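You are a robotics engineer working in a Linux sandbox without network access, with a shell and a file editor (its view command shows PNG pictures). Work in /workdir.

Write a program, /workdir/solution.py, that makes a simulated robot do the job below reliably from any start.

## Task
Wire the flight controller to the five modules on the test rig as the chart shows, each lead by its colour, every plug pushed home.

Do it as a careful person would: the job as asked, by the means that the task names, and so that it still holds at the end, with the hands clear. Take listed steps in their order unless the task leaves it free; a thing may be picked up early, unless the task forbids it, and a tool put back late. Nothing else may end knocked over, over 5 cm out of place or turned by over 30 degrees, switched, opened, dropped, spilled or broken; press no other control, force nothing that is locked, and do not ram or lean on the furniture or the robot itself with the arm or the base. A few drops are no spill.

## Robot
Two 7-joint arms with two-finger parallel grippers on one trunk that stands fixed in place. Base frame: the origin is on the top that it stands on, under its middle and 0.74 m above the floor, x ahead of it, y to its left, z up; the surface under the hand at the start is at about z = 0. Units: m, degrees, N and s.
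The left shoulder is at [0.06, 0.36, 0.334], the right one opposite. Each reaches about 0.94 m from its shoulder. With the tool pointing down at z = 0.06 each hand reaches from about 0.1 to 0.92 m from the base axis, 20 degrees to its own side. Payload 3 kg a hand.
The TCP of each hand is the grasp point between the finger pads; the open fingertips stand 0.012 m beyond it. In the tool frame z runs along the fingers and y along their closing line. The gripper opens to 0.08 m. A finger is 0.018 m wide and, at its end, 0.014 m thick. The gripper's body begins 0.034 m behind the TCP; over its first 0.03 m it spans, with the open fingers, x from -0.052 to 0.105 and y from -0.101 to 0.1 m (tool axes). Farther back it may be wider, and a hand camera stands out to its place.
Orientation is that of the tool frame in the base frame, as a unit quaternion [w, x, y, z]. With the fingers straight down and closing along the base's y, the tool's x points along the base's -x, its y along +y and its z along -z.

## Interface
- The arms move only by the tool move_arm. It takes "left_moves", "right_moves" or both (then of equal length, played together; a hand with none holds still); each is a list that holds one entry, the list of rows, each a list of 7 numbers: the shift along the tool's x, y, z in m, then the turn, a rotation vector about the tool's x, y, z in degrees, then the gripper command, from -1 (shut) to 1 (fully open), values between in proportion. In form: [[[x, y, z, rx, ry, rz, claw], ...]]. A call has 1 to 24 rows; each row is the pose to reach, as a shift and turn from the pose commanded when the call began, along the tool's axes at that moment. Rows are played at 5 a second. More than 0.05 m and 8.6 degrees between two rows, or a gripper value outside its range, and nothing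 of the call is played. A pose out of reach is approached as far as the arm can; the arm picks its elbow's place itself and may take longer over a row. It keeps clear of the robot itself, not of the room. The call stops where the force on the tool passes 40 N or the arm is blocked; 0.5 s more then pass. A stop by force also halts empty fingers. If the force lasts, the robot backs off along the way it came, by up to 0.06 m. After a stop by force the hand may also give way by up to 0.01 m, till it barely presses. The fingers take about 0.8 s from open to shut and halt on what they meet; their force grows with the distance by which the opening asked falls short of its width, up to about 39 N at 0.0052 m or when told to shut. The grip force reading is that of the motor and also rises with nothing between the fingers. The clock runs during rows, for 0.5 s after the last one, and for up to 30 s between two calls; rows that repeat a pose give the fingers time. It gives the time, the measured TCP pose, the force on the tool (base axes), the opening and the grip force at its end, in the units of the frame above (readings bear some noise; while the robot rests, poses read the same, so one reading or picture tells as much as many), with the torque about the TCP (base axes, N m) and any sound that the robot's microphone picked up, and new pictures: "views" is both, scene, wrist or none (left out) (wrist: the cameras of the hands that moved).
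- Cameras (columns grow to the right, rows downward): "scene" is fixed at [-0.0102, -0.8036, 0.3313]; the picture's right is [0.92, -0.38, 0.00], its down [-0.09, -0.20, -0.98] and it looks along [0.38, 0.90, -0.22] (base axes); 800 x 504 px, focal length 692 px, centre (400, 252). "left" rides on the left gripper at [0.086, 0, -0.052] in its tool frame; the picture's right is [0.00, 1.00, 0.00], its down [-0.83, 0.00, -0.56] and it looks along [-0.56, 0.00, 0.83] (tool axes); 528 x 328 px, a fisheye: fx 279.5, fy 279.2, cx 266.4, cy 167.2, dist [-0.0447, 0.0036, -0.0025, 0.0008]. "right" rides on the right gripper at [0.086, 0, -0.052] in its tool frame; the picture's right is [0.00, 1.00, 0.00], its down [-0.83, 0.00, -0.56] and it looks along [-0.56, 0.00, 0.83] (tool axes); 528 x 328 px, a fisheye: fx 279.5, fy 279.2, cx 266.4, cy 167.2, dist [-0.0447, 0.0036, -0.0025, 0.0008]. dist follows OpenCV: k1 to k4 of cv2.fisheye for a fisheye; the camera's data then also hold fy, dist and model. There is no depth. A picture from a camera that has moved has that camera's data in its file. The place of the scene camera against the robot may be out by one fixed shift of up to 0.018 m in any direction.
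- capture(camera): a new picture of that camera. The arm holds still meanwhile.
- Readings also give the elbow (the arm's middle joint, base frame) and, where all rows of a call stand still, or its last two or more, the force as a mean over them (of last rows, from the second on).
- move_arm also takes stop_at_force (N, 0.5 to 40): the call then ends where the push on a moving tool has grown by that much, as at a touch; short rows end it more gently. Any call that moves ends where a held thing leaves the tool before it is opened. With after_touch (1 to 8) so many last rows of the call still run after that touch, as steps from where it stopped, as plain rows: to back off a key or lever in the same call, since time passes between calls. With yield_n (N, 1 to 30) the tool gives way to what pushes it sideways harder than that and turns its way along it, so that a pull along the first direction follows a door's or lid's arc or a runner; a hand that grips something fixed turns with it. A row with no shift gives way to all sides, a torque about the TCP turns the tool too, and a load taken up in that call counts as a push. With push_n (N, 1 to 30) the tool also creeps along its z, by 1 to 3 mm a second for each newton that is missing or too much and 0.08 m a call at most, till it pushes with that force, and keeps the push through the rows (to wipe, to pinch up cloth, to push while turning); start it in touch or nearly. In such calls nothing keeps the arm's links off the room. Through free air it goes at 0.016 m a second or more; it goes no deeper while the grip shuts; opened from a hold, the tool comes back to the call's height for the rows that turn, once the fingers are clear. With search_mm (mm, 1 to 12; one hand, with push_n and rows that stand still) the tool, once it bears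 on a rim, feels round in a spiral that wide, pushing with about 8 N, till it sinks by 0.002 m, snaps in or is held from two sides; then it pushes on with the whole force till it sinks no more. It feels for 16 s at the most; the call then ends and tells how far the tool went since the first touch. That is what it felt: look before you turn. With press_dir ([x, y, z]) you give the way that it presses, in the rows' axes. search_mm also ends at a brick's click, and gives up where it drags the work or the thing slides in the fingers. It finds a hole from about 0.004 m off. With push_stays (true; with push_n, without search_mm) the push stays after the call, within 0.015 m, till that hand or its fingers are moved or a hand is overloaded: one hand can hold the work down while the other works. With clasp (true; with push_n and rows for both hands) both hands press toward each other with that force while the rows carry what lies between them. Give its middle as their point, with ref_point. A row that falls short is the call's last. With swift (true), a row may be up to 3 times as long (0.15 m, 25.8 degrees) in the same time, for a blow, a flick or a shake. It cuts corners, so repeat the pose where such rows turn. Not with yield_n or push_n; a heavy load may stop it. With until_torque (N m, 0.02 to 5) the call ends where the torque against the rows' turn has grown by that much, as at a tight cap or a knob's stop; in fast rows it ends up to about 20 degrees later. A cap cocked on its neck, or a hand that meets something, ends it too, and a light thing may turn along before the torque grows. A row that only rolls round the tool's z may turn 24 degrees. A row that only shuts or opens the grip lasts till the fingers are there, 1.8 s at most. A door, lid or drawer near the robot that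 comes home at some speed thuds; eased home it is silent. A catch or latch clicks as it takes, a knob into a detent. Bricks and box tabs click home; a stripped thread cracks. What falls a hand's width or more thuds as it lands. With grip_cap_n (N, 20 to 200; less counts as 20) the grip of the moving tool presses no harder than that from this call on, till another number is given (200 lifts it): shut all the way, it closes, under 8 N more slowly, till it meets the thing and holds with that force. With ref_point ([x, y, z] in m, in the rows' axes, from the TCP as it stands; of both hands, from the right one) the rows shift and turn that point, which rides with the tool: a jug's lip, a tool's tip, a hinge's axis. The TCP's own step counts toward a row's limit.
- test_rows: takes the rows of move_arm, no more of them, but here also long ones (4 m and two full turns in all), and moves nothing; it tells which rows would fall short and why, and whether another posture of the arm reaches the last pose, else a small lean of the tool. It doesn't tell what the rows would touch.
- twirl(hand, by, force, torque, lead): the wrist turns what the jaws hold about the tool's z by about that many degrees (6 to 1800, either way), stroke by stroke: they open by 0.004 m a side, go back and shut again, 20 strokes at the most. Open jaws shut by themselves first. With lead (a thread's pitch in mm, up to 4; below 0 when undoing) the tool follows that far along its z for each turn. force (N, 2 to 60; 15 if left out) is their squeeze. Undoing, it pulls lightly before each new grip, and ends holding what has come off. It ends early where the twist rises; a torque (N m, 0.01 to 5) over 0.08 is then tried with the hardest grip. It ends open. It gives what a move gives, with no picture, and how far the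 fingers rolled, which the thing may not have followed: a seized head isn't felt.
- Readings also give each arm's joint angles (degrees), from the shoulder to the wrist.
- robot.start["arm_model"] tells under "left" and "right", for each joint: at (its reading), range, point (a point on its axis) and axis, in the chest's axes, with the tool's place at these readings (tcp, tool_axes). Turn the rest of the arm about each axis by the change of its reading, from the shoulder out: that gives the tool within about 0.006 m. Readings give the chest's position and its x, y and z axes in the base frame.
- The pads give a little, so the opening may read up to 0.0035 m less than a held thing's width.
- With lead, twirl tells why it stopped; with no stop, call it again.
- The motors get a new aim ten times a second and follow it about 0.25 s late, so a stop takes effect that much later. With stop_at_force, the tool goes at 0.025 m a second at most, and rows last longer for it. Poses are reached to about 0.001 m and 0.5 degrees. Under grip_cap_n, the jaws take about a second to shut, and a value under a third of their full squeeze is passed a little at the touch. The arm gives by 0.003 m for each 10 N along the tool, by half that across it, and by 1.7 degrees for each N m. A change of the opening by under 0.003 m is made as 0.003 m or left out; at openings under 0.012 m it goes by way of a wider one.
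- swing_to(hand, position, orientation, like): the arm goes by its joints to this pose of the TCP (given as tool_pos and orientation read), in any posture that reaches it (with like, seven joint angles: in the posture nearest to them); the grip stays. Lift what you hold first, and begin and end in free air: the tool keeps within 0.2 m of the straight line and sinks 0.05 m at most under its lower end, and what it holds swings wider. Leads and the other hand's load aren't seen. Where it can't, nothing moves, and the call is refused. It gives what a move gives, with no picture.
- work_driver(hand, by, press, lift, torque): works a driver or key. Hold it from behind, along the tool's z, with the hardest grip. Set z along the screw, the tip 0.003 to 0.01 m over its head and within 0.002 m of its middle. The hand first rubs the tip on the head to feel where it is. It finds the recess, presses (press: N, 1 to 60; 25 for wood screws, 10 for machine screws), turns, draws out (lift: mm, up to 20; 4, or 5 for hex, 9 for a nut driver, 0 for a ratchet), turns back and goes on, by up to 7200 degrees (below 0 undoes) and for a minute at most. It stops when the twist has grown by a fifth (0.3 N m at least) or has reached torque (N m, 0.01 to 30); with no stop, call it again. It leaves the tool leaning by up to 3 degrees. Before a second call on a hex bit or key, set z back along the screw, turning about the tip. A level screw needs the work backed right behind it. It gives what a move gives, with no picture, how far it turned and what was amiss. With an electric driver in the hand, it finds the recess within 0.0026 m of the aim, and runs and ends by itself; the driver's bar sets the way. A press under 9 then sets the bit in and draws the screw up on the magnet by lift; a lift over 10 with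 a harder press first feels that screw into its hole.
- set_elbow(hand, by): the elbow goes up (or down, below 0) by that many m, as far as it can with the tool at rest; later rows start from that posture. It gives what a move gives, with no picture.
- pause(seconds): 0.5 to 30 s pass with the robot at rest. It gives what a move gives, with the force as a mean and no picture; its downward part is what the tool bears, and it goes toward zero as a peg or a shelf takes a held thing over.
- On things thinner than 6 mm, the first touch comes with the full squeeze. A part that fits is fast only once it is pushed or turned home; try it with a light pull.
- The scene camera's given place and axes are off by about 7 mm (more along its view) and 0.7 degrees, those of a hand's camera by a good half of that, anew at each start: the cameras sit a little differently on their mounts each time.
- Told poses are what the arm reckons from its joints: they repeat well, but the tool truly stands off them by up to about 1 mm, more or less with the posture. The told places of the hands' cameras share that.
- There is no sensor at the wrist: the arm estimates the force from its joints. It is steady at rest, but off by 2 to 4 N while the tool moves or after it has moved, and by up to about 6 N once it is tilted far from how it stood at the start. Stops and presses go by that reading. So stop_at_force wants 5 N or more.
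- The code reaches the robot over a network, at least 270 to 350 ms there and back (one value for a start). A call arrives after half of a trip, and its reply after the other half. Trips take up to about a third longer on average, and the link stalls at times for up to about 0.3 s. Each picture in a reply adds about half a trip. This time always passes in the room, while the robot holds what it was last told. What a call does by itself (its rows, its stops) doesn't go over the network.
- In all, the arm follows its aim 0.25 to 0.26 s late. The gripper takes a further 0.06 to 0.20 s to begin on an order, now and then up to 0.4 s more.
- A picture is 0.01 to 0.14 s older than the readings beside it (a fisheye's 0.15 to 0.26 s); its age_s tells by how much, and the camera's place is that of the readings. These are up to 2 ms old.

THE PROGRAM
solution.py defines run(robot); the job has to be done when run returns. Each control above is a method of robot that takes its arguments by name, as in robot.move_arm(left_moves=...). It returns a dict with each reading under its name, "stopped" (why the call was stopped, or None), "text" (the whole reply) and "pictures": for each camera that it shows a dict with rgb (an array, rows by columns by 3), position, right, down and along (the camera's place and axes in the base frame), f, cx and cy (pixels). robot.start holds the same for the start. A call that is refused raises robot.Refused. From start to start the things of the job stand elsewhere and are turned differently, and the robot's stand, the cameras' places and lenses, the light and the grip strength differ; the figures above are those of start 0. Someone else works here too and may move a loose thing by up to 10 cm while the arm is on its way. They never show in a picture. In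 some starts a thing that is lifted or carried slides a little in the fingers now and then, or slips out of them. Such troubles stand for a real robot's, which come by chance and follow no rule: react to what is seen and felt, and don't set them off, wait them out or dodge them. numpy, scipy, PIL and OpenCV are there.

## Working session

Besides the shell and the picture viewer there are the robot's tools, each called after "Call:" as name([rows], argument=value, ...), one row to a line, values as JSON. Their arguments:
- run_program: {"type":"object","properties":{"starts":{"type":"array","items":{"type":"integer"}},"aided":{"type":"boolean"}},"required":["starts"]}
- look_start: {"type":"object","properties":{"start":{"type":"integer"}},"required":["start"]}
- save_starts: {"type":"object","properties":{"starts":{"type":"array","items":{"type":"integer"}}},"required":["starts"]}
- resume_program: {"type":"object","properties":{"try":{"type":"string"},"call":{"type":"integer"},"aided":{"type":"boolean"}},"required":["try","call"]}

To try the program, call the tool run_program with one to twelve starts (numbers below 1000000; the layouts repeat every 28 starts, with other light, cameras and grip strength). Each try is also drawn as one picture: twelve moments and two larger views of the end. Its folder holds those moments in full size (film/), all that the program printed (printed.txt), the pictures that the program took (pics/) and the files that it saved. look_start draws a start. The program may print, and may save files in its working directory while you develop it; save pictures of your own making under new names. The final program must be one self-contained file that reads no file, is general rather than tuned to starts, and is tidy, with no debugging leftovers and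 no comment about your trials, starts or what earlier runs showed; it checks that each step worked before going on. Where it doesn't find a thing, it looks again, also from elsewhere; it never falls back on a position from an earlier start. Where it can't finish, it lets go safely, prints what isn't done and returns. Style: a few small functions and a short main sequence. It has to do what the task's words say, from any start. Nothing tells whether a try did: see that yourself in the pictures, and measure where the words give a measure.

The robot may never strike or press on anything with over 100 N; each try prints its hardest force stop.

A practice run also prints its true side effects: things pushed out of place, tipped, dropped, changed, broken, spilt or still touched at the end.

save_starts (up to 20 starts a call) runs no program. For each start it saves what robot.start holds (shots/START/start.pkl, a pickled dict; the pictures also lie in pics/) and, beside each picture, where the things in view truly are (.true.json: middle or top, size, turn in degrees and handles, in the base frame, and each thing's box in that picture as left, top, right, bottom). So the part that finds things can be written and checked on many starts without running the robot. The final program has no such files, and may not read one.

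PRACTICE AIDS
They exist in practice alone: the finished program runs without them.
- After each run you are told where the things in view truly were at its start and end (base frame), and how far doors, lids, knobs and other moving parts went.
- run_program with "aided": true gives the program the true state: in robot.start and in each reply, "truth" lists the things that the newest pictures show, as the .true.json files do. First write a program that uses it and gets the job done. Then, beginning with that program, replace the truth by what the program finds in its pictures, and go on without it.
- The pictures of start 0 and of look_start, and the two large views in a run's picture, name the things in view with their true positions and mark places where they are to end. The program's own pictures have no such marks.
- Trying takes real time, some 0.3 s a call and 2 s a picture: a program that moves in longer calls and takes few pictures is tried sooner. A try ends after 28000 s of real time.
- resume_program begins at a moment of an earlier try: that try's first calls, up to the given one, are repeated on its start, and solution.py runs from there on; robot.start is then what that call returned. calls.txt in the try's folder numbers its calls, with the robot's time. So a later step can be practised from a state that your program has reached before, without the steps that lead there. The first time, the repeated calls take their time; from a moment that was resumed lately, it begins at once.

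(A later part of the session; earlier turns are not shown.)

Call:
run_program(starts=[136,137,138,139,152,159,140,142,143,147,148,150])

```text
start 136: the program ran to its end; ended at 1585 s after 551 calls; force stops 0; side effects: none; picture: runs/027_start136/film.png
truly, at the start (base frame, m): yellow lead middle [0.168, -0.13, 0.003]; yellow plug middle [0.274, -0.067, 0.007], turned -83.0 degrees; yellow plug middle [0.285, -0.17, 0.007], turned -84.0 degrees; blue lead middle [0.306, 0.349, 0.003]; blue plug middle [0.429, 0.33, 0.007], turned -123.0 degrees; blue plug middle [0.371, 0.243, 0.007], turned -123.0 degrees; red lead middle [0.235, 0.11, 0.003]; red plug middle [0.339, 0.178, 0.007], turned -81.0 degrees; red plug middle [0.354, 0.075, 0.007], turned -81.0 degrees; green lead middle [0.25, -0.32, 0.003]; green plug middle [0.325, -0.221, 0.007], turned -62.0 degrees; green plug middle [0.374, -0.314, 0.007], turned -62.0 degrees; white lead middle [0.295, -0.071, 0.003]; white plug middle [0.398, -0.045, 0.007], turned -85.0 degrees; white plug middle [0.407, -0.149, 0.007], turned -85.0 degrees; wiring chart middle [0.669, -0.05, 0.133], turned -90.0 degrees
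truly, at the end (base frame, m): yellow lead middle [0.359, -0.053, 0.019]; yellow plug middle [0.452, 0.055, 0.036], turned -90.0 degrees; yellow plug middle [0.452, -0.185, 0.036], turned 89.0 degrees; blue lead middle [0.35, 0.113, 0.017]; blue plug middle [0.452, 0.22, 0.036], turned -90.0 degrees; blue plug middle [0.452, 0.015, 0.036], turned -90.0 degrees; red lead middle [0.374, -0.178, 0.025]; red plug middle [0.452, -0.025, 0.036], turned -90.0 degrees; red plug middle [0.452, -0.335, 0.036], turned -91.0 degrees; green lead middle [0.349, 0.036, 0.015]; green plug middle [0.452, 0.135, 0.036], turned -89.0 degrees; green plug middle [0.452, -0.065, 0.036], turned -90.0 degrees; white lead middle [0.37, -0.161, 0.026]; white plug middle [0.452, -0.105, 0.036], turned 90.0 degrees; white plug middle [0.452, -0.26, 0.036], turned -90.0 degrees
[551] All five leads are plugged in.
clock 1584.5 calls 551

start 137: the program ran to its end; ended at 2718 s after 961 calls; force stops 2, the hardest at 50 N; side effects: none; picture: runs/027_start137/film.png
truly, at the start (base frame, m): yellow lead middle [0.237, -0.244, 0.004]; yellow plug middle [0.36, -0.209, 0.007], turned -97.0 degrees; yellow plug middle [0.335, -0.312, 0.007], turned -96.0 degrees; blue lead middle [0.204, 0.178, 0.003]; blue plug middle [0.328, 0.174, 0.007], turned -117.0 degrees; blue plug middle [0.281, 0.081, 0.007], turned -117.0 degrees; red lead middle [0.27, -0.076, 0.003]; red plug middle [0.36, 0.007, 0.007], turned -70.0 degrees; red plug middle [0.393, -0.088, 0.007], turned -77.0 degrees; green lead middle [0.26, -0.343, 0.003]; green plug middle [0.382, -0.365, 0.007], turned -124.0 degrees; green plug middle [0.322, -0.45, 0.007], turned -124.0 degrees; white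 lead middle [0.265, -0.087, 0.004]; white plug middle [0.398, -0.038, 0.007], turned -88.0 degrees; white plug middle [0.352, -0.15, 0.007], turned -89.0 degrees; wiring chart middle [0.669, -0.1, 0.133], turned -90.0 degrees
truly, at the end (base frame, m): yellow lead middle [0.357, -0.115, 0.012]; yellow plug middle [0.452, 0.005, 0.036], turned -89.0 degrees; yellow plug middle [0.452, -0.235, 0.036], turned -90.0 degrees; blue lead middle [0.35, 0.064, 0.017]; blue plug middle [0.452, 0.17, 0.036], turned -90.0 degrees; blue plug middle [0.452, -0.035, 0.036], turned -90.0 degrees; red lead middle [0.388, -0.231, 0.027]; red plug middle [0.452, -0.075, 0.036], turned 91.0 degrees; red plug middle [0.452, -0.385, 0.036], turned -91.0 degrees; green lead middle [0.35, -0.012, 0.013]; green plug middle [0.452, 0.085, 0.036], turned -89.0 degrees; green plug middle [0.451, -0.115, 0.035], turned -91.0 degrees; white lead middle [0.347, -0.242, 0.013]; white plug middle [0.452, -0.155, 0.036], turned -90.0 degrees; white plug middle [0.452, -0.31, 0.036], turned -90.0 degrees
[319] Trying again: the green plug lies too near the rig.
[407] Trying again: the white plug is no longer where it was.
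[421] Trying again: the white plug lies too near the rig.
[440] Trying again: the fingers did not close on the cord.
[454] Trying again: the white plug lies too near the rig.
[468] Trying again: the white plug lies too near the rig.
[487] Trying again: the fingers did not close on the cord.
[501] Trying again: the white plug lies too near the rig.
[515] Trying again: the white plug lies too near the rig.
[534] Trying again: the fingers did not close on the cord.
[548] Trying again: the white plug lies too near the rig.
[594] Trying again: the hand did not get to where the lead goes.
[629] Trying again: the hand did not get to where the lead goes.
[645] Trying again: something was in the way of the fingers.
[729] Trying again: the red plug lies too near the rig.
[748] Trying again: the fingers did not close on the cord.
[878] Trying again: the fingers did not close on the blue plug's sides.
[961] All five leads are plugged in.
clock 2718.0 calls 961

start 138: the program ran to its end; ended at 1738 s after 610 calls; force stops 0; side effects: none; picture: runs/027_start138/film.png
truly, at the start (base frame, m): yellow lead middle [0.223, -0.157, 0.003]; yellow plug middle [0.317, -0.077, 0.007], turned -74.0 degrees; yellow plug middle [0.345, -0.177, 0.007], turned -74.0 degrees; blue lead middle [0.196, 0.121, 0.005]; blue plug middle [0.285, 0.195, 0.009], turned -76.0 degrees; blue plug middle [0.311, 0.135, 0.007], turned -57.0 degrees; red lead middle [0.258, 0.133, 0.003]; red plug middle [0.374, 0.17, 0.007], turned -99.0 degrees; red plug middle [0.365, 0.066, 0.007], turned -95.0 degrees; green lead middle [0.239, -0.363, 0.003]; green plug middle [0.355, -0.321, 0.007], turned -95.0 degrees; green plug middle [0.346, -0.425, 0.007], turned -95.0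 degrees; white lead middle [0.276, 0.044, 0.007]; white plug middle [0.385, 0.105, 0.007], turned -89.0 degrees; white plug middle [0.387, 0.001, 0.007], turned -89.0 degrees; wiring chart middle [0.662, -0.047, 0.133], turned -90.0 degrees
truly, at the end (base frame, m): yellow lead middle [0.356, -0.065, 0.015]; yellow plug middle [0.452, 0.055, 0.036], turned -90.0 degrees; yellow plug middle [0.452, -0.185, 0.036], turned -91.0 degrees; blue lead middle [0.35, 0.118, 0.015]; blue plug middle [0.451, 0.219, 0.036], turned -88.0 degrees; blue plug middle [0.452, 0.015, 0.036], turned -90.0 degrees; red lead middle [0.373, -0.179, 0.025]; red plug middle [0.452, -0.025, 0.036], turned -89.0 degrees; red plug middle [0.451, -0.335, 0.036], turned -91.0 degrees; green lead middle [0.349, 0.037, 0.015]; green plug middle [0.452, 0.135, 0.036], turned -90.0 degrees; green plug middle [0.452, -0.065, 0.035], turned -90.0 degrees; white lead middle [0.346, -0.189, 0.016]; white plug middle [0.452, -0.105, 0.036], turned -90.0 degrees; white plug middle [0.452, -0.26, 0.036], turned -90.0 degrees
[106] Trying again: something was in the way of the fingers.
[610] All five leads are plugged in.
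clock 1737.5 calls 610

start 139: the program ran to its end; ended at 1635 s after 578 calls; force stops 0; side effects: none; picture: runs/027_start139/film.png
truly, at the start (base frame, m): yellow lead middle [0.295, -0.101, 0.004]; yellow plug middle [0.41, -0.056, 0.007], turned -88.0 degrees; yellow plug middle [0.404, -0.16, 0.007], turned -96.0 degrees; blue lead middle [0.26, 0.244, 0.003]; blue plug middle [0.334, 0.344, 0.007], turned -61.0 degrees; blue plug middle [0.384, 0.253, 0.007], turned -61.0 degrees; red lead middle [0.208, 0.116, 0.003]; red plug middle [0.331, 0.133, 0.007], turned -107.0 degrees; red plug middle [0.3, 0.033, 0.007], turned -107.0 degrees; green lead middle [0.238, -0.384, 0.003]; green plug middle [0.352, -0.336, 0.007], turned -92.0 degrees; green plug middle [0.348, -0.44, 0.007], turned -92.0 degrees; white lead middle [0.278, -0.091, 0.003]; white plug middle [0.363, -0.004, 0.007], turned -69.0 degrees; white plug middle [0.404, -0.099, 0.007], turned -71.0 degrees; wiring chart middle [0.669, -0.013, 0.133], turned -90.0 degrees
truly, at the end (base frame, m): yellow lead middle [0.356, -0.066, 0.015]; yellow plug middle [0.452, 0.055, 0.036], turned -90.0 degrees; yellow plug middle [0.452, -0.185, 0.036], turned -90.0 degrees; blue lead middle [0.35, 0.111, 0.018]; blue plug middle [0.452, 0.22, 0.036], turned -90.0 degrees; blue plug middle [0.452, 0.015, 0.036], turned -90.0 degrees; red lead middle [0.374, -0.178, 0.021]; red plug middle [0.452, -0.025, 0.036], turned -89.0 degrees; red plug middle [0.452, -0.335, 0.036], turned -91.0 degrees; green lead middle [0.35, 0.038, 0.014]; green plug middle [0.452, 0.135, 0.036], turned -89.0 degrees; green plug middle [0.452, -0.065, 0.036], turned -90.0 degrees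; white lead middle [0.345, -0.181, 0.012]; white plug middle [0.452, -0.105, 0.036], turned -90.0 degrees; white plug middle [0.451, -0.259, 0.035], turned -93.0 degrees
[375] Trying again: the fingers did not close on the green plug's sides.
[578] All five leads are plugged in.
clock 1635.1 calls 578

start 152: the program ran to its end; ended at 1788 s after 632 calls; force stops 0; side effects: none; picture: runs/027_start152/film.png
truly, at the start (base frame, m): yellow lead middle [0.268, -0.176, 0.003]; yellow plug middle [0.386, -0.14, 0.007], turned -98.0 degrees; yellow plug middle [0.372, -0.243, 0.007], turned -98.0 degrees; blue lead middle [0.239, 0.306, 0.003]; blue plug middle [0.359, 0.335, 0.007], turned -101.0 degrees; blue plug middle [0.339, 0.233, 0.007], turned -101.0 degrees; red lead middle [0.205, 0.096, 0.003]; red plug middle [0.323, 0.133, 0.007], turned -97.0 degrees; red plug middle [0.309, 0.03, 0.007], turned -97.0 degrees; green lead middle [0.247, -0.297, 0.003]; green plug middle [0.371, -0.296, 0.007], turned -115.0 degrees; green plug middle [0.327, -0.391, 0.007], turned -114.0 degrees; white lead middle [0.318, 0.009, 0.005]; white plug middle [0.414, 0.102, 0.007], turned -105.0 degrees; white plug middle [0.388, 0.001, 0.007], turned -105.0 degrees; wiring chart middle [0.663, -0.067, 0.133], turned -90.0 degrees
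truly, at the end (base frame, m): yellow lead middle [0.356, -0.065, 0.014]; yellow plug middle [0.452, 0.055, 0.036], turned -89.0 degrees; yellow plug middle [0.452, -0.185, 0.036], turned -91.0 degrees; blue lead middle [0.35, 0.112, 0.017]; blue plug middle [0.452, 0.22, 0.036], turned -90.0 degrees; blue plug middle [0.452, 0.015, 0.036], turned -91.0 degrees; red lead middle [0.378, -0.189, 0.019]; red plug middle [0.452, -0.025, 0.036], turned -90.0 degrees; red plug middle [0.452, -0.335, 0.036], turned -91.0 degrees; green lead middle [0.349, 0.035, 0.014]; green plug middle [0.452, 0.135, 0.036], turned -89.0 degrees; green plug middle [0.451, -0.064, 0.035], turned -91.0 degrees; white lead middle [0.387, -0.219, 0.037]; white plug middle [0.452, -0.105, 0.036], turned -90.0 degrees; white plug middle [0.452, -0.26, 0.036], turned -90.0 degrees
[361] Trying again: the white plug lies too near the rig.
[375] Trying again: the white plug lies too near the rig.
[588] Trying again: the red plug has turned in the fingers.
[632] All five leads are plugged in.
clock 1788.2 calls 632

start 159: the program ran to its end; ended at 1954 s after 697 calls; force stops 1, the hardest at 40 N; side effects: none; picture: runs/027_start159/film.png
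truly, at the start (base frame, m): yellow lead middle [0.22, -0.177, 0.003]; yellow plug middle [0.33, -0.122, 0.007], turned -88.0 degrees; yellow plug middle [0.333, -0.226, 0.007], turned -88.0 degrees; blue lead middle [0.268, 0.246, 0.003]; blue plug middle [0.347, 0.342, 0.007], turned -64.0 degrees; blue plug middle [0.392, 0.248, 0.007], turned -64.0 degrees; red lead middle [0.253, 0.109, 0.003]; red plug middle [0.367, 0.159, 0.007], turned -91.0 degrees; red plug middle [0.365, 0.055, 0.007], turned -91.0 degrees; green lead middle [0.275, -0.384, 0.003]; green plug middle [0.382, -0.322, 0.007], turned -85.0 degrees; green plug middle [0.392, -0.425, 0.007], turned -85.0 degrees; white lead middle [0.291, -0.06, 0.003]; white plug middle [0.397, 0.0, 0.007], turned -83.0 degrees; white plug middle [0.409, -0.103, 0.007], turned -83.0 degrees; wiring chart middle [0.667, 0.003, 0.133], turned -90.0 degrees
truly, at the end (base frame, m): yellow lead middle [0.418, -0.073, 0.016]; yellow plug middle [0.452, 0.055, 0.036], turned 90.0 degrees; yellow plug middle [0.452, -0.185, 0.036], turned 90.0 degrees; blue lead middle [0.35, 0.114, 0.016]; blue plug middle [0.452, 0.22, 0.035], turned -91.0 degrees; blue plug middle [0.452, 0.015, 0.036], turned -90.0 degrees; red lead middle [0.374, -0.18, 0.02]; red plug middle [0.452, -0.025, 0.036], turned -89.0 degrees; red plug middle [0.452, -0.335, 0.036], turned -91.0 degrees; green lead middle [0.35, 0.037, 0.014]; green plug middle [0.452, 0.135, 0.036], turned -90.0 degrees; green plug middle [0.452, -0.065, 0.036], turned -90.0 degrees; white lead middle [0.36, -0.16, 0.012]; white plug middle [0.452, -0.26, 0.036], turned 89.0 degrees; white plug middle [0.452, -0.105, 0.036], turned -90.0 degrees
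[71] Trying again: the green plug lies too near the rig.
[180] Trying again: something was in the way of the fingers.
[199] Trying again: something was in the way of the fingers.
[248] Trying again: the fingers did not close on the yellow plug's sides.
[443] Trying again: the hand did not get to where the lead goes.
[697] All five leads are plugged in.
clock 1953.8 calls 697

start 140: the program ran to its end; ended at 1713 s after 605 calls; force stops 0; side effects: none; picture: runs/027_start140/film.png
truly, at the start (base frame, m): yellow lead middle [0.162, -0.032, 0.003]; yellow plug middle [0.277, 0.013, 0.007], turned -94.0 degrees; yellow plug middle [0.27, -0.091, 0.007], turned -94.0 degrees; blue lead middle [0.137, 0.163, 0.004]; blue plug middle [0.224, 0.254, 0.007], turned -68.0 degrees; blue plug middle [0.259, 0.156, 0.007], turned -68.0 degrees; red lead middle [0.237, 0.146, 0.003]; red plug middle [0.346, 0.205, 0.007], turned -87.0 degrees; red plug middle [0.352, 0.101, 0.007], turned -86.0 degrees; green lead middle [0.236, -0.216, 0.003]; green plug middle [0.359, -0.2, 0.007], turned -107.0 degrees; green plug middle [0.328, -0.299, 0.007], turned -107.0 degrees; white lead middle [0.254, -0.047, 0.009]; white plug middle [0.348, 0.028, 0.007], turned -76.0 degrees; white plug middle [0.372, -0.073, 0.007], turned -76.0 degrees; wiring chart middle [0.619, 0.0, 0.133], turned -90.0 degrees
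truly, at the end (base frame, m): yellow lead middle [0.306, -0.015, 0.014]; yellow plug middle [0.402, 0.105, 0.036], turned -89.0 degrees; yellow plug middle [0.402, -0.135, 0.036], turned -91.0 degrees; blue lead middle [0.3, 0.163, 0.017]; blue plug middle [0.402, 0.27, 0.036], turned -89.0 degrees; blue plug middle [0.402, 0.065, 0.036], turned -90.0 degrees; red lead middle [0.323, -0.128, 0.024]; red plug middle [0.402, 0.025, 0.036], turned -88.0 degrees; red plug middle [0.402, -0.285, 0.036], turned -90.0 degrees; green lead middle [0.299, 0.085, 0.015]; green plug middle [0.402, 0.185, 0.036], turned -89.0 degrees; green plug middle [0.402, -0.015, 0.036], turned -91.0 degrees; white lead middle [0.297, -0.127, 0.016]; white plug middle [0.402, -0.055, 0.036], turned -89.0 degrees; white plug middle [0.402, -0.21, 0.036], turned -90.0 degrees
[522] Trying again: the red plug lies too near the rig.
[536] Trying again: the red plug lies too near the rig.
[605] All five leads are plugged in.
clock 1713.1 calls 605

start 142: the program ran to its end; ended at 1878 s after 682 calls; force stops 0; side effects: none; picture: runs/027_start142/film.png
truly, at the start (base frame, m): yellow lead middle [0.207, -0.174, 0.004]; yellow plug middle [0.33, -0.188, 0.007], turned -121.0 degrees; yellow plug middle [0.276, -0.276, 0.007], turned -123.0 degrees; blue lead middle [0.239, 0.099, 0.004]; blue plug middle [0.352, 0.149, 0.007], turned -91.0 degrees; blue plug middle [0.351, 0.045, 0.007], turned -91.0 degrees; red lead middle [0.266, 0.057, 0.003]; red plug middle [0.383, 0.1, 0.007], turned -93.0 degrees; red plug middle [0.374, -0.004, 0.007], turned -95.0 degrees; green lead middle [0.245, -0.303, 0.003]; green plug middle [0.363, -0.265, 0.007],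 turned -97.0 degrees; green plug middle [0.351, -0.368, 0.007], turned -97.0 degrees; white lead middle [0.275, -0.117, 0.003]; white plug middle [0.374, -0.043, 0.007], turned -78.0 degrees; white plug middle [0.395, -0.145, 0.007], turned -78.0 degrees; wiring chart middle [0.669, -0.1, 0.133], turned -90.0 degrees
truly, at the end (base frame, m): yellow lead middle [0.354, -0.113, 0.015]; yellow plug middle [0.451, 0.004, 0.036], turned -85.0 degrees; yellow plug middle [0.451, -0.234, 0.036], turned -93.0 degrees; blue lead middle [0.35, 0.064, 0.016]; blue plug middle [0.452, 0.17, 0.036], turned -90.0 degrees; blue plug middle [0.452, -0.035, 0.036], turned -91.0 degrees; red lead middle [0.374, -0.229, 0.02]; red plug middle [0.452, -0.075, 0.036], turned -89.0 degrees; red plug middle [0.452, -0.385, 0.036], turned -90.0 degrees; green lead middle [0.35, -0.017, 0.014]; green plug middle [0.452, 0.085, 0.036], turned -90.0 degrees; green plug middle [0.452, -0.115, 0.036], turned -90.0 degrees; white lead middle [0.346, -0.232, 0.013]; white plug middle [0.452, -0.155, 0.036], turned -89.0 degrees; white plug middle [0.452, -0.31, 0.036], turned -90.0 degrees
[293] Trying again: the yellow plug lies too near the rig.
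[397] Trying again: the white plug lies too near the rig.
[589] Trying again: the fingers did not close on the red plug's sides.
[682] All five leads are plugged in.
clock 1877.6 calls 682

start 143: the program ran to its end; ended at 1898 s after 669 calls; force stops 0; side effects: none; picture: runs/027_start143/film.png
truly, at the start (base frame, m): yellow lead middle [0.197, -0.167, 0.003]; yellow plug middle [0.298, -0.138, 0.007], turned -100.0 degrees; yellow plug middle [0.312, -0.166, 0.007], turned -64.0 degrees; blue lead middle [0.296, 0.385, 0.003]; blue plug middle [0.419, 0.369, 0.007], turned -122.0 degrees; blue plug middle [0.363, 0.281, 0.007], turned -122.0 degrees; red lead middle [0.17, 0.03, 0.004]; red plug middle [0.284, 0.08, 0.007], turned -92.0 degrees; red plug middle [0.281, -0.025, 0.007], turned -89.0 degrees; green lead middle [0.269, -0.427, 0.003]; green plug middle [0.352, -0.335, 0.007], turned -67.0 degrees; green plug middle [0.392, -0.431, 0.007], turned -67.0 degrees; white lead middle [0.256, -0.04, 0.003]; white plug middle [0.37, 0.002, 0.007], turned -95.0 degrees; white plug middle [0.364, -0.102, 0.007], turned -93.0 degrees; wiring chart middle [0.619, -0.05, 0.133], turned -90.0 degrees
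truly, at the end (base frame, m): yellow lead middle [0.306, -0.063, 0.015]; yellow plug middle [0.402, 0.055, 0.036], turned -89.0 degrees; yellow plug middle [0.402, -0.185, 0.036], turned -90.0 degrees; blue lead middle [0.301, 0.118, 0.013]; blue plug middle [0.402, 0.22, 0.036], turned -89.0 degrees; blue plug middle [0.402, 0.015, 0.036], turned -90.0 degrees; red lead middle [0.323, -0.179, 0.022]; red plug middle [0.402, -0.025, 0.036], turned -89.0 degrees; red plug middle [0.402, -0.335, 0.036], turned -90.0 degrees; green lead middle [0.346, 0.039, 0.021]; green plug middle [0.402, -0.065, 0.036], turned -91.0 degrees; green plug middle [0.402, 0.135, 0.036], turned 90.0 degrees; white lead middle [0.295, -0.181, 0.014]; white plug middle [0.402, -0.105, 0.036], turned -90.0 degrees; white plug middle [0.402, -0.26, 0.036], turned -90.0 degrees
[136] Trying again: something was in the way of the fingers.
[153] Trying again: something was in the way of the fingers.
[585] Trying again: the red plug lies too near the rig.
[599] Trying again: the red plug lies too near the rig.
[669] All five leads are plugged in.
clock 1897.4 calls 669

start 147: the program ran to its end; ended at 1940 s after 674 calls; force stops 0; side effects: none; picture: runs/027_start147/film.png
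truly, at the start (base frame, m): yellow lead middle [0.258, -0.294, 0.004]; yellow plug middle [0.373, -0.246, 0.007], turned -91.0 degrees; yellow plug middle [0.368, -0.349, 0.007], turned -93.0 degrees; blue lead middle [0.185, 0.163, 0.003]; blue plug middle [0.302, 0.203, 0.007], turned -96.0 degrees; blue plug middle [0.291, 0.1, 0.007], turned -96.0 degrees; red lead middle [0.261, -0.072, 0.003]; red plug middle [0.32, 0.035, 0.007], turned -54.0 degrees; red plug middle [0.389, -0.053, 0.007], turned -59.0 degrees; green lead middle [0.317, -0.526, 0.003]; green plug middle [0.397, -0.431, 0.007], turned -65.0 degrees; green plug middle [0.441, -0.525, 0.007], turned -65.0 degrees; white lead middle [0.248, -0.191, 0.005]; white plug middle [0.336, -0.108, 0.007], turned -75.0 degrees; white plug middle [0.374, -0.205, 0.007], turned -71.0 degrees; wiring chart middle [0.669, -0.139, 0.133], turned -91.0 degrees
truly, at the end (base frame, m): yellow lead middle [0.356, -0.166, 0.015]; yellow plug middle [0.452, -0.045, 0.036], turned -89.0 degrees; yellow plug middle [0.452, -0.285, 0.036], turned -91.0 degrees; blue lead middle [0.349, 0.017, 0.019]; blue plug middle [0.452, 0.12, 0.036], turned -89.0 degrees; blue plug middle [0.452, -0.085, 0.036], turned -90.0 degrees; red lead middle [0.374, -0.278, 0.024]; red plug middle [0.451, -0.126, 0.036], turned -88.0 degrees; red plug middle [0.452, -0.435, 0.036], turned -90.0 degrees; green lead middle [0.352, -0.05, 0.019]; green plug middle [0.452, 0.035, 0.036], turned -89.0 degrees; green plug middle [0.452, -0.165, 0.036], turned 90.0 degrees; white lead middle [0.346, -0.276, 0.013]; white plug middle [0.451, -0.205, 0.035], turned -89.0 degrees; white plug middle [0.452, -0.36, 0.036], turned -90.0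 degrees
[76] Trying again: something was in the way of the fingers.
[153] Trying again: something was in the way of the fingers.
[202] Trying again: something was in the way of the fingers.
[593] Trying again: the red plug lies too near the rig.
[607] Trying again: the red plug lies too near the rig.
[674] All five leads are plugged in.
clock 1939.9 calls 674

start 148: the program ran to its end; ended at 1929 s after 675 calls; force stops 0; side effects: none; picture: runs/027_start148/film.png
truly, at the start (base frame, m): yellow lead middle [0.199, -0.008, 0.003]; yellow plug middle [0.311, 0.045, 0.007], turned -89.0 degrees; yellow plug middle [0.311, -0.06, 0.007], turned -90.0 degrees; blue lead middle [0.27, 0.456, 0.003]; blue plug middle [0.393, 0.442, 0.007], turned -121.0 degrees; blue plug middle [0.338, 0.353, 0.007], turned -121.0 degrees; red lead middle [0.28, 0.202, 0.003]; red plug middle [0.395, 0.248, 0.007], turned -93.0 degrees; red plug middle [0.39, 0.144, 0.007], turned -93.0 degrees; green lead middle [0.193, -0.212, 0.003]; green plug middle [0.316, -0.221, 0.007], turned -119.0 degrees; green plug middle [0.266, -0.312, 0.007], turned -119.0 degrees; white lead middle [0.296, 0.089, 0.003]; white plug middle [0.419, 0.101, 0.007], turned -110.0 degrees; white plug middle [0.384, 0.003, 0.007], turned -109.0 degrees; wiring chart middle [0.669, 0.05, 0.133], turned -90.0 degrees
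truly, at the end (base frame, m): yellow lead middle [0.355, 0.046, 0.016]; yellow plug middle [0.452, 0.155, 0.036], turned -89.0 degrees; yellow plug middle [0.451, -0.084, 0.036], turned -94.0 degrees; blue lead middle [0.35, 0.211, 0.017]; blue plug middle [0.452, 0.32, 0.036], turned -89.0 degrees; blue plug middle [0.452, 0.115, 0.036], turned -90.0 degrees; red lead middle [0.373, -0.078, 0.023]; red plug middle [0.452, 0.075, 0.036], turned -89.0 degrees; red plug middle [0.451, -0.235, 0.035], turned -91.0 degrees; green lead middle [0.35, 0.136, 0.014]; green plug middle [0.452, 0.234, 0.036], turned -89.0 degrees; green plug middle [0.452, 0.036, 0.036], turned -93.0 degrees; white lead middle [0.345, -0.082, 0.015]; white plug middle [0.452, -0.005, 0.036], turned -90.0 degrees; white plug middle [0.452, -0.16, 0.036], turned -90.0 degrees
[367] Trying again: the green plug lies too near the rig.
[399] Trying again: the plug has slid back in the fingers.
[594] Trying again: the red plug lies too near the rig.
[608] Trying again: the red plug lies too near the rig.
[675] All five leads are plugged in.
clock 1929.1 calls 675

start 150: the program ran to its end; ended at 1662 s after 618 calls; force stops 1, the hardest at 40 N; side effects: none; picture: runs/027_start150/film.png
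truly, at the start (base frame, m): yellow lead middle [0.247, -0.141, 0.004]; yellow plug middle [0.331, -0.05, 0.007], turned -67.0 degrees; yellow plug middle [0.37, -0.146, 0.007], turned -68.0 degrees; blue lead middle [0.35, 0.324, 0.003]; blue plug middle [0.473, 0.311, 0.007], turned -121.0 degrees; blue plug middle [0.42, 0.221, 0.007], turned -121.0 degrees; red lead middle [0.254, 0.088, 0.003]; red plug middle [0.338, 0.178, 0.007], turned -68.0 degrees; red plug middle [0.377, 0.082, 0.007], turned -68.0 degrees; green lead middle [0.26, -0.301, 0.003]; green plug middle [0.38, -0.331, 0.007], turned -129.0 degrees; green plug middle [0.315, -0.412, 0.007], turned -129.0 degrees; white lead middle [0.224, -0.041, 0.003]; white plug middle [0.35, 0.013, 0.007], turned -90.0 degrees; white plug middle [0.321, -0.097, 0.007], turned -84.0 degrees; wiring chart middle [0.669, -0.05, 0.133], turned -90.0 degrees
truly, at the end (base frame, m): yellow lead middle [0.356, -0.065, 0.014]; yellow plug middle [0.452, 0.055, 0.036], turned -89.0 degrees; yellow plug middle [0.452, -0.185, 0.036], turned -91.0 degrees; blue lead middle [0.35, 0.112, 0.017]; blue plug middle [0.452, 0.22, 0.036], turned -89.0 degrees; blue plug middle [0.452, 0.015, 0.036], turned -90.0 degrees; red lead middle [0.374, -0.181, 0.023]; red plug middle [0.452, -0.025, 0.036], turned -90.0 degrees; red plug middle [0.452, -0.335, 0.036], turned -90.0 degrees; green lead middle [0.35, 0.037, 0.014]; green plug middle [0.452, 0.135, 0.036], turned -89.0 degrees; green plug middle [0.452, -0.065, 0.036], turned -90.0 degrees; white lead middle [0.346, -0.178, 0.014]; white plug middle [0.452, -0.105, 0.036], turned -90.0 degrees; white plug middle [0.452, -0.26, 0.036], turned -90.0 degrees
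[71] Trying again: the green plug lies too near the rig.
[93] Trying again: the fingers did not close on the green plug's sides.
[126] Trying again: the green lead offers no hold.
[618] All five leads are plugged in.
clock 1661.5 calls 618
```

```bash
cd /workdir && cp -r dev/parts dev/parts_v6 && for s in 137 152 142 148; do echo == $s; python3 dev/tl.py 027_start$s 150 | cut -c1-230; done
```

```text
== 137
35 .......... L0 $4.2 r(-106,107,19) R/4/0 >130,-440 ^-170,-410
65 .......... L0 $0.9 b(-185,181,-27) L/-10/0 >130,440 ^-170,410
95 .......... L0 $1.8 w(-103,-56,-33) L/4/0 >130,510 ^-170,480
125 .......... L0 $1.6 y(-106,-109,-7) R/-20/0 >130,-510 ^-170,-480
155 .......... L0 $8.2 g(-85,-264,-34) R/-10/12 >130,-560 ^-170,-530
185 .......... L0 $0.3 y(133,-512,-25) R/12/0 2 ^-95,-135 b2.85 SNAP7/-20.5
229 ..#....... L1 $0.5 y(-94,-137,-47) L/12/0 7 SNAP9/-23.8
268 ..#....#.. L2 $0.5 g(134,-563,-28) R/12/0 1 ^-95,-35 b2.85 SNAP6/-12.6
311 .##....#.. L3 $0.5 g(-87,-31,-42) L/12/0 5 b1.35 => the green plug lies too near the r
325 .##....#.. L3 $2.3 g(-85,-31,-41) R/22/0 5 SNAP6/-17.7
361 .##..#.#.. L4 $2 w(134,510,21) L/22/0 8 ^-95,-35 b3.15 SNAP6/-11.2
404 .##..#.##. L5 $0.2 => the white plug is no longer where 
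413 .##..#.##. L5 $1.9 w(-93,23,65) R/0/-25 6 b20.6 => the white plug lies too near the r
427 .##..#.##. L5 p0.0 => the fingers did not close on the c
446 .##..#.##. L5 $4.4 w(-92,18,62) L/12/-25 6 b10.8 => the white plug lies too near the r
460 .##..#.##. L5 $4.3 w(-88,26,60) L/0/-25 6 b10.2 => the white plug lies too near the r
474 .##..#.##. L5 p0.0 => the fingers did not close on the c
493 .##..#.##. L5 $6.7 w(-92,18,63) R/12/-25 6 b11.1 => the white plug lies too near the r
507 .##..#.##. L5 $7.1 w(-88,26,60) L/12/-25 6 b10.9 => the white plug lies too near the r
521 .##..#.##. L5 p0.0 => the fingers did not close on the c
540 .##..#.##. L5 $9.4 w(-92,19,61) R/0/-25 6 b11.2 => the white plug lies too near the r
554 .##..#.##. L5 $9.6 w(-88,26,61) L/4/-25 >-215,-15 !f [567>-219,-15,14 short2 F-1,0,1]
577 .##..#.##. L5 p5.4 !reach(s at the shoulder)) [589>-124,-41,75 short61 F0,0,0] => the hand did not get to where the  !reach(s at the shoulder)) [595>-91,20,330 short278 F0,0,0] !!50N [598>-30,120,260 short225 F0,2,0]
600 .#.....##. L5 $13.3 r(-205,-438,-144) R/25/0 4 ^-95,-165 b2.4 !reach(s at the shoulder)) [615>-91,-150,480 short123 F-1,-1,0] !reach(s at the shoulder)) [616>-91,-150,420 short137 F-1,-1,0] !reach(s at the shoulder)) [617>-69,
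634 .##..#.##. L5 $13.9 r(-142,-319,145) R/12/0 9 ^-95,-55 b3.45 crowd[0 0.15] !reach(t the robot's body) [643>-139,-321,30 short33 F1,-1,0] => something was in the way of the fi
651 .##..#.##. L5 p2.4
675 .##..#.##. L5 $6.8 r(-146,-353,140) R/25/0 4 ^-95,-165 b1.35 held(-0.75,-0.3,10.4) nohole !f feel-1.02 SNAP5/-12.9
721 .##.##.##. L6 $8.9 r(-101,-178,-89) R/22/25 9 b9.15 => the red plug lies too near the rig
735 .##.##.##. L6 $none p0.0 => the fingers did not close on the c
754 .##.##.##. L6 p4.4
778 .##.##.##. L6 $3.6 r(-117,-85,-53) R/0/0 9 b5.25 crowd[0 0.21] !f feel1.25 SNAP6/-14.5
817 .##.##.### L7 $0.3 b(134,440,30) L/12/0 3 ^-125,271 b3.45 SNAP6/-15.4
860 .#####.### L8 $1.1 b(-139,272,102) R/25/0 0 b4.95 g12.9 => the fingers did not close on the b
884 .#####.### L8 $2.6 b(-129,275,67) R/25/-12 0 b1.35 SNAP6/-14.1
919 ######.### L9 $1.4 w(-155,-44,31) L/0/0 6 b8.85 crowd[0.18 0.23] !f feel2.51 SNAP6/-15.3
959 ########## L10 => All five leads are plugged in.
== 152
35 .......... L0 $1.3 b(-126,283,-12) L/-20/0 >130,440 ^-170,410
65 .......... L0 $1.8 g(-96,-245,-24) R/-20/12 >130,-440 ^-170,-410
95 .......... L0 $2.5 r(-156,80,-9) L/4/0 >130,510 ^-170,480 crowd[0 0.17] !f [115>126,510,14 short3 F-1,0,2]
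125 .......... L0 $1.9 w(-46,150,-10) R/14/9 >130,-510 ^-170,-480 !f [145>124,-510,15 short3 F0,0,1]
155 .......... L0 $0.3 y(-94,-193,-9) L/12/0 7 ^-155,105 SNAP6/-12.3
198 .......#.. L1 $0.7 y(-153,109,67) R/12/0 2 b2.1 SNAP6/-14.1
233 ..#....#.. L2 $0.4 g(133,-441,-21) R/12/0 1 ^-95,-35 b1.8 SNAP6/-10.7
275 .##....#.. L3 $1.1 g(-95,-39,-59) L/12/12 5 SNAP5/-10.3
310 .##..#.#.. L4 $1 w(130,-522,-64) R/12/0 6 ^-95,-270 b-1.5 SNAP6/-12.2
353 .##..###.. L5 $1.9 w(-79,-257,-68) L/25/25 8 => the white plug lies too near the r
367 .##..###.. L5 $3.9 w(-77,-257,-66) L/25/25 8 => the white plug lies too near the r
381 .##..###.. L5 !reach(e arm is stretched) p2.1
405 .##..###.. L5 $0.6 w(-103,-219,-55) L/22/0 8 SNAP8/-16.2
442 .##..####. L6 $0.3 b(132,439,25) L/12/0 3 ^-110,271 b2.1 SNAP6/-13.8
485 .###.####. L7 $0.6 b(-102,265,57) R/25/0 0 b2.25 SNAP7/-17
522 ####.####. L8 $3.2 r(135,510,23) L/25/0 9 ^-95,-35 b3.3 SNAP6/-11.7
565 ####.##### L9 $4.5 r(-122,3,80) R/12/0 4 b13.9 crowd[0 0.19] held(-1.2,-5.4,29.2) nohole !f [584>-101,-35,15 short9 F0,0,1] => the red plug has turned in the fin
594 ####.##### L9 $0.3 r(-95,-35,24) L/12/0 4 SNAP6/-15.8
630 ########## L10 => All five leads are plugged in.
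== 142
35 .......... L0 $0.1 b(-114,146,-0) L/4/0 >130,440 ^-170,410 !f [55>126,440,14 short8 F0,1,2]
65 .......... L0 $5.3 r(-81,201,-2) R/4/0 >130,-440 ^-170,-410
95 .......... L0 $3.5 y(-136,-88,-32) R/-20/12 >130,-510 ^-170,-480 crowd[0.03 0] !f [115>131,-510,15 short6 F0,0,0]
125 .......... L0 $1.2 w(-70,-45,12) L/4/0 >130,510 ^-170,480
155 .......... L0 $2.8 !reach(e arm is stretched) [158>-66,-268,150 short40 F0,2,0] g(-116,-268,-6) L/12/0 5 ^-155,185 b-1.35 nohole nohole nohole SNAP7/-11.2
200 .....#.... L1 $0.7 g(-161,198,63) R/12/0 1 b1.05 SNAP6/-13.3
236 .#...#.... L2 $0.2 y(131,-512,-22) R/12/0 2 ^-95,-135 b2.1 nohole nohole nohole !f feel1.75 nohole nohole nohole SNAP4/-9.1
285 .##..#.... L3 $0.8 y(-86,-135,-48) L/22/0 7 => the yellow plug lies too near the 
299 .##..#.... L3 $2.4 y(-85,-135,-47) L/12/12 7 nohole nohole nohole SNAP5/-7.8
336 .##..#.#.. L4 $2.4 w(135,513,29) L/22/0 8 ^-95,-35 b2.1 SNAP7/-11.8
379 .##..#.##. L5
384 .##..#.##. L5
389 .##..#.##. L5 $5.8 w(-94,-0,76) R/22/-25 6 b14.2 => the white plug lies too near the r
403 .##..#.##. L5 $3.5 w(-91,15,68) L/12/-25 6 b? crowd[0.18 0.19] e0.01 held(0.3,6.15,-9.4) nohole !f feel-6.75 SNAP8/-15.2
452 .##..####. L6 $0.3 b(133,441,24) L/12/0 3 ^-125,271 b-1.2 held(0.9,-2.55,6.4) nohole nohole nohole SNAP6/-8.4
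497 .###.####. L7 $0.6 b(-127,276,54) R/25/0 0 b1.65 SNAP5/-9.2
532 ####.####. L8 $4.6 r(137,-444,-23) R/12/0 4 ^-95,-165 b3.9 SNAP6/-11.3
575 #########. L9 $7.6 r(-116,-204,-51) L/4/0 >-95,-165 g20.7 => the fingers did not close on the r
595 #########. L9 $9.7 r(-115,-204,-54) L/4/12 >-95,-165 crowd[0.02 0] g18.1
618 #########. L9 p5.3
642 #########. L9 $5.8 r(-103,-167,-40) R/0/0 9 b4.8 nohole nohole nohole SNAP6/-16.3
680 ########## L10 => All five leads are plugged in.
== 148
35 .......... L0 $3.7 b(-127,303,-32) L/-20/0 >130,440 ^-170,410
65 .......... L0 $3.7 g(-149,-270,-28) R/-20/25 >130,-440 ^-170,-410
95 .......... L0 $0.9 r(-70,198,-2) R/4/0 >130,-510 ^-170,-480
125 .......... L0 $0.8 y(-155,-109,0) L/4/0 >130,510 ^-170,480
155 .......... L0 $0.6 w(-80,-46,-18) L/22/0 8 ^-170,-35 SNAP7/-17.5
199 ........#. L1 $0.9 w(-172,-21,79) R/12/0 6 b-1.35 SNAP6/-11.9
235 ......#.#. L2 $0.3 y(133,512,28) L/12/0 7 ^-125,105 b3.15 SNAP6/-13.2
278 ......###. L3 $0.7 y(-129,114,62) R/12/0 2 SNAP7/-17.7
315 ..#...###. L4 $0.8 g(136,-441,-26) R/12/0 1 ^-95,-15 b3.75 SNAP8/-20.3
359 .##...###. L5 $0.8 g(-104,-51,-60) L/12/0 5 b? => the green plug lies too near the r
373 .##...###. L5 $3.8 g(-94,-52,-75) L/22/25 5 b? crowd[0 0.14] held(3,-1.95,-8) feel8.73 !f [395>-102,-15,16 short3 F-1,-1,0] => the plug has slid back in the fing
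405 .##...###. L5 p5.0
429 .##...###. L5 $0.6 g(-103,-7,-39) L/12/0 5 b6.75 SNAP5/-11.3
464 .##..####. L6 $0.9 b(131,440,26) L/12/0 3 ^-110,271 b2.55 SNAP6/-14
507 .###.####. L7 $1 b(-103,269,54) R/25/0 0 SNAP6/-10.8
542 ####.####. L8 $0.8 r(136,-511,-21) R/12/0 4 ^-95,-265 b2.85 SNAP7/-17.3
586 #########. L9 $1.6 r(-92,-263,-70) L/12/25 9 b2.25 => the red plug lies too near the rig
600 #########. L9 $3.6 r(-91,-264,-70) L/12/25 9 b2.7 => the red plug lies too near the rig
614 #########. L9 p2.5
638 #########. L9 $0.3 r(-132,-159,-28) L/12/0 9 SNAP5/-9.3
673 ########## L10 => All five leads are plugged in.
```

```bash
cd /workdir && python3 dev/pu.py 027 | cut -c1-200; grep -h relax runs/027_start142/notes.txt | awk '{printf "%s %s %s %s | ", $1,$3,$4,$5} END {print ""}'
```

```text
('left', '3') 12 23,0,3@7 20,2,1@5 12,1,2@3 15,1,4@7 17,0,-1@7 10,0,1@8 22,3,4@6 18,1,1@11 17,0,0@7 9,0,0@12 18,0,2@6 14,0,0@7 | fails 0
('left', '4') 1 15,1,2@10 | fails 0
('left', '5') 11 15,1,0@7 22,1,1@5 16,3,3@5 9,0,-2@10 14,1,2@8 19,2,0@6 14,0,1@6 15,2,2@7 18,2,3@6 12,2,0@5 13,2,1@8 | fails 0
('left', '6') 4 19,1,1@4 *19,2,1@-7 18,1,1@5 15,2,3@0 | fails 1
('left', '7') 12 14,1,0@6 27,2,1@7 20,3,1@6 21,0,0@11 23,1,3@6 10,3,2@6 18,4,2@6 19,2,3@6 13,1,0@6 14,0,1@11 15,2,0@6 12,3,0@4 | fails 0
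('left', '8') 12 19,2,0@6 15,2,0@6 16,2,0@7 10,1,0@6 20,1,1@5 13,3,1@8 13,3,1@8 15,0,1@8 21,3,1@6 12,2,0@6 17,2,1@7 20,3,0@5 | fails 0
('left', '9') 9 19,2,0@7 12,3,3@7 18,2,0@6 17,3,1@6 22,4,1@6 12,2,2@6 13,4,0@8 14,2,0@6 15,4,1@7 | fails 0
('right', '0') 13 9,-1,0@5 19,-2,3@4 *23,-4,1@0 18,-4,0@5 13,-1,0@7 16,-1,0@5 12,-2,2@5 18,-3,0@6 15,-2,0@6 10,-1,1@9 11,-1,0@10 22,-4,1@5 15,-3,1@6 | fails 1
('right', '1') 12 13,-1,1@10 15,-1,1@8 17,-3,2@6 15,-4,0@6 13,0,0@10 14,-3,2@5 14,-3,1@9 10,0,1@10 24,-1,1@6 14,-2,0@7 10,0,0@11 15,-1,2@12 | fails 0
('right', '2') 12 15,0,1@7 20,-3,3@11 19,-1,1@6 19,0,0@11 10,-1,1@6 11,-1,0@4 13,-2,0@7 13,0,0@6 20,0,0@6 20,-2,2@7 14,-1,1@9 17,-2,0@6 | fails 0
('right', '4') 11 13,0,2@5 13,-1,0@4 24,0,2@6 24,-1,2@7 17,-1,1@7 14,-2,1@7 16,0,1@5 13,-3,0@7 17,-4,3@7 18,-2,4@7 11,0,0@4 | fails 0
('right', '5') 1 17,-1,0@10 | fails 0
('right', '6') 9 13,0,1@6 13,0,2@5 20,1,2@6 20,-2,0@7 14,0,1@6 17,-2,3@6 13,-1,3@6 17,0,1@7 14,0,1@7 | fails 0
('right', '9') 3 16,1,2@6 16,0,1@10 15,0,3@6 | fails 0

start138 ('right', '25', '0') 0.2:3,-3,1 0.2:7,-1,0 0.2:12,-3,0 0.2:16,-2,0 0.1:23,-4,1
start142 ('left', '12', '6') -6.7:15,4,2 -6.8:19,2,1
189 force:[-6.7 -2.39 -0.2] | 190 force:[-4 -1.89 -0.5] | 225 force:[-7 2.51 -2.4] | 226 force:[-6.2 0.411 0.2] | 274 force:[-6.9 0.312 -1.7] | 275 force:[-2.1 1.9 -1] | 325 force:[-5.5 -1.19 0.2] | 326 force:[-3.3 -0.494 -0.1] | 368 force:[-7.4 -2.29 -1.3] | 369 force:[-5.5 -1.69 -1.3] | 423 force:[-8.7 -2.39 -1.5] | 424 force:[-6.2 -1.99 -1.6] | 441 force:[-10.8 -0.281 -2] | 442 force:[-3.51 -3.29 -1.6] | 486 force:[-7.6 0.113 -0.6] | 487 force:[-2.1 0.304 -2.2] | 521 force:[-4.09 3.21 -1.5] | 522 force:[-5.1 -0.591 1.2] | 564 force:[-7.1 0.612 0.2] | 565 force:[-2.29 3.3 -3.3] | 669 force:[-8.9 0.615 -3.4] | 670 force:[-5.2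 -1.59 -2.2] | 
```

```bash
cd /workdir && awk '$1>=554 && $1<=650' runs/027_start137/notes.txt | cut -c1-290; grep -E '^ *(59[3-9]|600) ' runs/027_start137/calls.txt | cut -c1-250
```

```text
554 survey outs:(None 32 32.5 None None 31 None 33 27.5 None) latched:5 J:-13 -30 25 155 15 68 0 | -5 -28 -2 155 -3 67 -6 t:1677
554 options best:((9.6 w(-88,26,61 s1.09) left/4/-25 >-215,-15)) loose:(r(-204,-439,-143 s1.34) r(137,-444,-21 s1.26) b(-203,440,145 s1.37) b(138,442,28 s1.19) w(-88,26,61 s1.09))
557 close plugs:(w(-91,21,60 s1.34)) plug:w(-88,26,61 s1.09)
558 step step:w(-88,26,61 s1.09) left/4/-25 >-215,-15
558 pick grasp:left/4/-25 gap:0.0015 entry:0 crowd:[0 0]
563 gripped width:0.0172 plug:w(-91,21,60 s1.34) grasp:left/4/-25 J:56 33 -1 126 -9 19 99
565 carried J:60 21 7 135 -16 23 81
567    ! move_arm stopped in row 8 (left hand): the force on the tool changed by as much as was asked; the commanded pose now lies on the row's line, as far along as the tool got []
567    ! move missed left:([-0.219 -0.015 0.0141] [-0.0007 0.0005 0.0025 -0.225 -0.102 0.184] [-1.1 0.301 1.2])
577 survey outs:(None 28.5 30.5 None None 30 None 30.5 27.5 None) latched:5 J:39 -15 -18 137 5 83 20 | -34 -16 16 138 -4 83 -18 t:1734
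580 close plugs:(w(-189,-19,56 s1.35)) plug:w(-191,-22,56 s1.18)
586 pinched width:0.0054 start:[-0.203 -0.0403 0.0127] end:[-0.124 -0.0416 0.016]
587 carried J:61 18 -26 173 -41 -12 21
589    ! move_arm  ['right hand out of reach, approached as far as the arm can: row 4 (row 4: joint 6, 7 at its end (1 is at the shoulder); short by 0.016 m and 8.0 degree']
589    ! move missed right:([-0.124 -0.0416 0.075] [-0.0592 -0.0157 -0.0002 0.116 0.348 32.4] [0.299 -0.9 0.2])
594 PRINT Trying again: the hand did not get to where the lead goes.
595    ! move_arm  ['right hand out of reach, approached as far as the arm can: row 1 (row 1: joint 6, 7 at its end (1 is at the shoulder); short by 0.042 m and 5.0 degree']
595    ! move missed right:([-0.0914 0.0201 0.33] [-0.125 0.0196 -0.248 0.348 0.813 32.6] [0.599 -0.601 -0.6])
596    ! swing_to stopped (right hand): the force on the tool passed its limit at 41 N (the readings are from after the stop); the commanded pose is now the measured one []
598    ! move_arm stopped in row 2 (right hand): the force on the tool passed its limit at 50 N (the readings are from after the stop); the commanded pose is now the measured one []
598    ! move missed left:([-0.03 0.12 0.26] [0.0004 -0.225 0.0002 -0.0842 -0.129 -0.0754] [-0.198 2.5 0.3]) right:([0.05 -0.48 0.26] [0.0737 -0.422 -0.119 -12.1 29.5 24.6] [1.2 0.599 3.1])
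600 survey outs:(None 28.5 None None None None None 29 27.5 None) latched:5 J:13 -3 0 132 6 81 10 | 20 -5 -30 132 -7 82 -6 t:1789
600 options best:((13.3 r(-205,-438,-144 s1.35) right/25/0 4 ^-95,-165)) loose:(r(-205,-438,-144 s1.35) b(-204,440,146 s1.30) b(134,440,30 s1.25) w(-155,-43,30 s1.11))
603 close plugs:(r(-203,-437,-144 s1.40)) plug:r(-205,-438,-144 s1.35)
604 step step:r(-205,-438,-144 s1.35) right/25/0 4 ^-95,-165
606 behind back:[-2.1 2.4] colour:red
606 pick grasp:right/25/0 gap:0.0015 entry:0 crowd:[0 0]
611 gripped width:0.0168 plug:r(-203,-437,-144 s1.40) grasp:right/25/0 J:-145 -28 135 167 38 7 96
615    ! move_arm  ['right hand out of reach, approached as far as the arm can: row 13 (row 13: joint 2, 7 at its end (1 is at the shoulder); short by 0.01 m and 3.0 degre']
615    ! move missed right:([-0.0919 -0.15 0.48] [-0.048 -0.111 0.0246 16.4 -0.606 38.3] [-1.2 -1.6 -0.3])
616    ! move_arm  ['right hand out of reach, approached as far as the arm can: row 1 (row 1: joint 2, 7 at its end (1 is at the shoulder); short by 0.022 m and 7.0 degree']
616    ! move missed right:([-0.0919 -0.15 0.42] [-0.0231 -0.11 0.0792 16.4 -0.622 38.4] [-1.2 -1.6 -0.2])
617    ! move_arm  ['right hand out of reach, approached as far as the arm can: row 1 (row 1: joint 2, 7 at its end (1 is at the shoulder); short by 0.036 m and 6.0 degree']
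617    ! move missed right:([-0.0692 -0.0427 0.36] [-0.0728 -0.18 0.169 16.3 -0.668 37.9] [-1.7 -1.8 -0.1])
618    ! move_arm  ['right hand out of reach, approached as far as the arm can: row 1 (row 1: joint 2, 7 at its end (1 is at the shoulder); short by 0.039 m and 4.0 degree']
618    ! move missed right:([-0.0538 0.0307 0.29] [-0.0923 -0.227 0.259 16.1 -0.0448 37.9] [-1.3 -1.3 -0.5])
619    ! move_arm  ['right hand out of reach, approached as far as the arm can: row 1 (row 1: joint 2, 7 at its end (1 is at the shoulder); short by 0.029 m and 8.0 degree']
619    ! move missed right:([-0.055 0.0249 0.16] [-0.034 -0.219 0.376 49.6 0.793 108] [-1.1 -1.5 -1.2])
620    ! move_arm  ['right hand out of reach, approached as far as the arm can: row 1 (row 1: joint 2, 7 at its end (1 is at the shoulder); short by 0.033 m and 8.0 degree']
620    ! move missed right:([-0.055 0.0249 0.075] [0.0017 -0.217 0.453 49.6 0.793 108] [-1.2 -1.6 -1.2])
621    ! move_arm  ['right hand out of reach, approached as far as the arm can: row 1 (row 1: joint 2, 7 at its end (1 is at the shoulder); short by 0.004 m and 0.0 degree']
622    ! move_arm  ['right hand out of reach, approached as far as the arm can: row 1 (row 1: joint 2, 7 at its end (1 is at the shoulder); short by 0.004 m and 0.0 degree']
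623    ! move_arm  ['right hand out of reach, approached as far as the arm can: row 1 (row 1: joint 2, 7 at its end (1 is at the shoulder); short by 0.004 m and 0.0 degree']
624    ! move_arm  ['right hand out of reach, approached as far as the arm can: row 1 (row 1: joint 2, 7 at its end (1 is at the shoulder); short by 0.004 m and 0.0 degree']
625    ! move_arm  ['right hand out of reach, approached as far as the arm can: row 1 (row 1: joint 2, 7 at its end (1 is at the shoulder); short by 0.004 m and 0.0 degree']
626    ! move_arm  ['right hand out of reach, approached as far as the arm can: row 1 (row 1: joint 2, 7 at its end (1 is at the shoulder); short by 0.004 m and 0.0 degree']
626    ! move missed right:([-0.161 -0.25 0.022] [0.196 0.012 0.41 -0.553 0.893 0.0946] [-0.8 -0.299 -0.8])
627    ! move_arm  ['heard: thud, thud']
628    ! move_arm  ['right hand out of reach, approached as far as the arm can: row 1 (row 1: joint 2, 7 at its end (1 is at the shoulder); short by 0.039 m and 0.0 degree']
628    ! move missed right:([-0.162 -0.252 0.08] [0.172 0.0127 0.358 -0 0 -0] [-0.8 -0.299 -0.6])
629    ! move_arm  ['right hand out of reach, approached as far as the arm can: row 1 (row 1: joint 2, 7 at its end (1 is at the shoulder); short by 0.039 m and 0.0 degree']
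629    ! move missed right:([-0.162 -0.252 0.08] [0.172 0.0122 0.357 0.042 0.117 -0.0708] [-0.601 -0.499 -0.6])
629 PRINT Trying again: the hand did not get to where the lead goes.
634 survey outs:(None 32 33 None None 31.5 None 33 29 None) latched:5 J:-13 -30 25 155 14 68 0 | -6 -28 -2 155 -3 67 -5 t:1884
634 options best:((13.9 r(-142,-319,145 s1.19) right/12/0 9 ^-95,-55)) loose:(r(-188,-322,-172 s1.38) r(-142,-319,145 s1.19) b(-203,440,145 s1.37) b(137,441,27 s1.21) w(-152,-45,34 s1.21))
637 close plugs:(r(-143,-318,144 s1.30)) plug:r(-142,-319,145 s1.19)
638 step step:r(-142,-319,145 s1.19) right/12/0 9 ^-95,-55
640 behind back:[-2.85 3.45] colour:red
640 pick grasp:right/12/0 gap:0.005 entry:0 crowd:[0 0.15]
643    ! move_arm  ["right hand out of reach, approached as far as the arm can: row 1 (row 1: the arm would meet the robot's body; short by 0.033 m and 0.0 degrees)"]
643    ! move missed right:([-0.139 -0.321 0.0309] [0.0031 -0.0002 0.033 0.0714 0.0067 0.0728] [1.5 -1.5 0.8])
645 PRINT Trying again: something was in the way of the fingers.
593 1774.2 s move_arm
594 1775.5 s move_arm
595 1776.5 s move_arm
596 1779.0 s swing_to
597 1781.8 s swing_to
598 1783.1 s move_arm
599 1786.8 s move_arm
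600 1789.9 s move_arm
```

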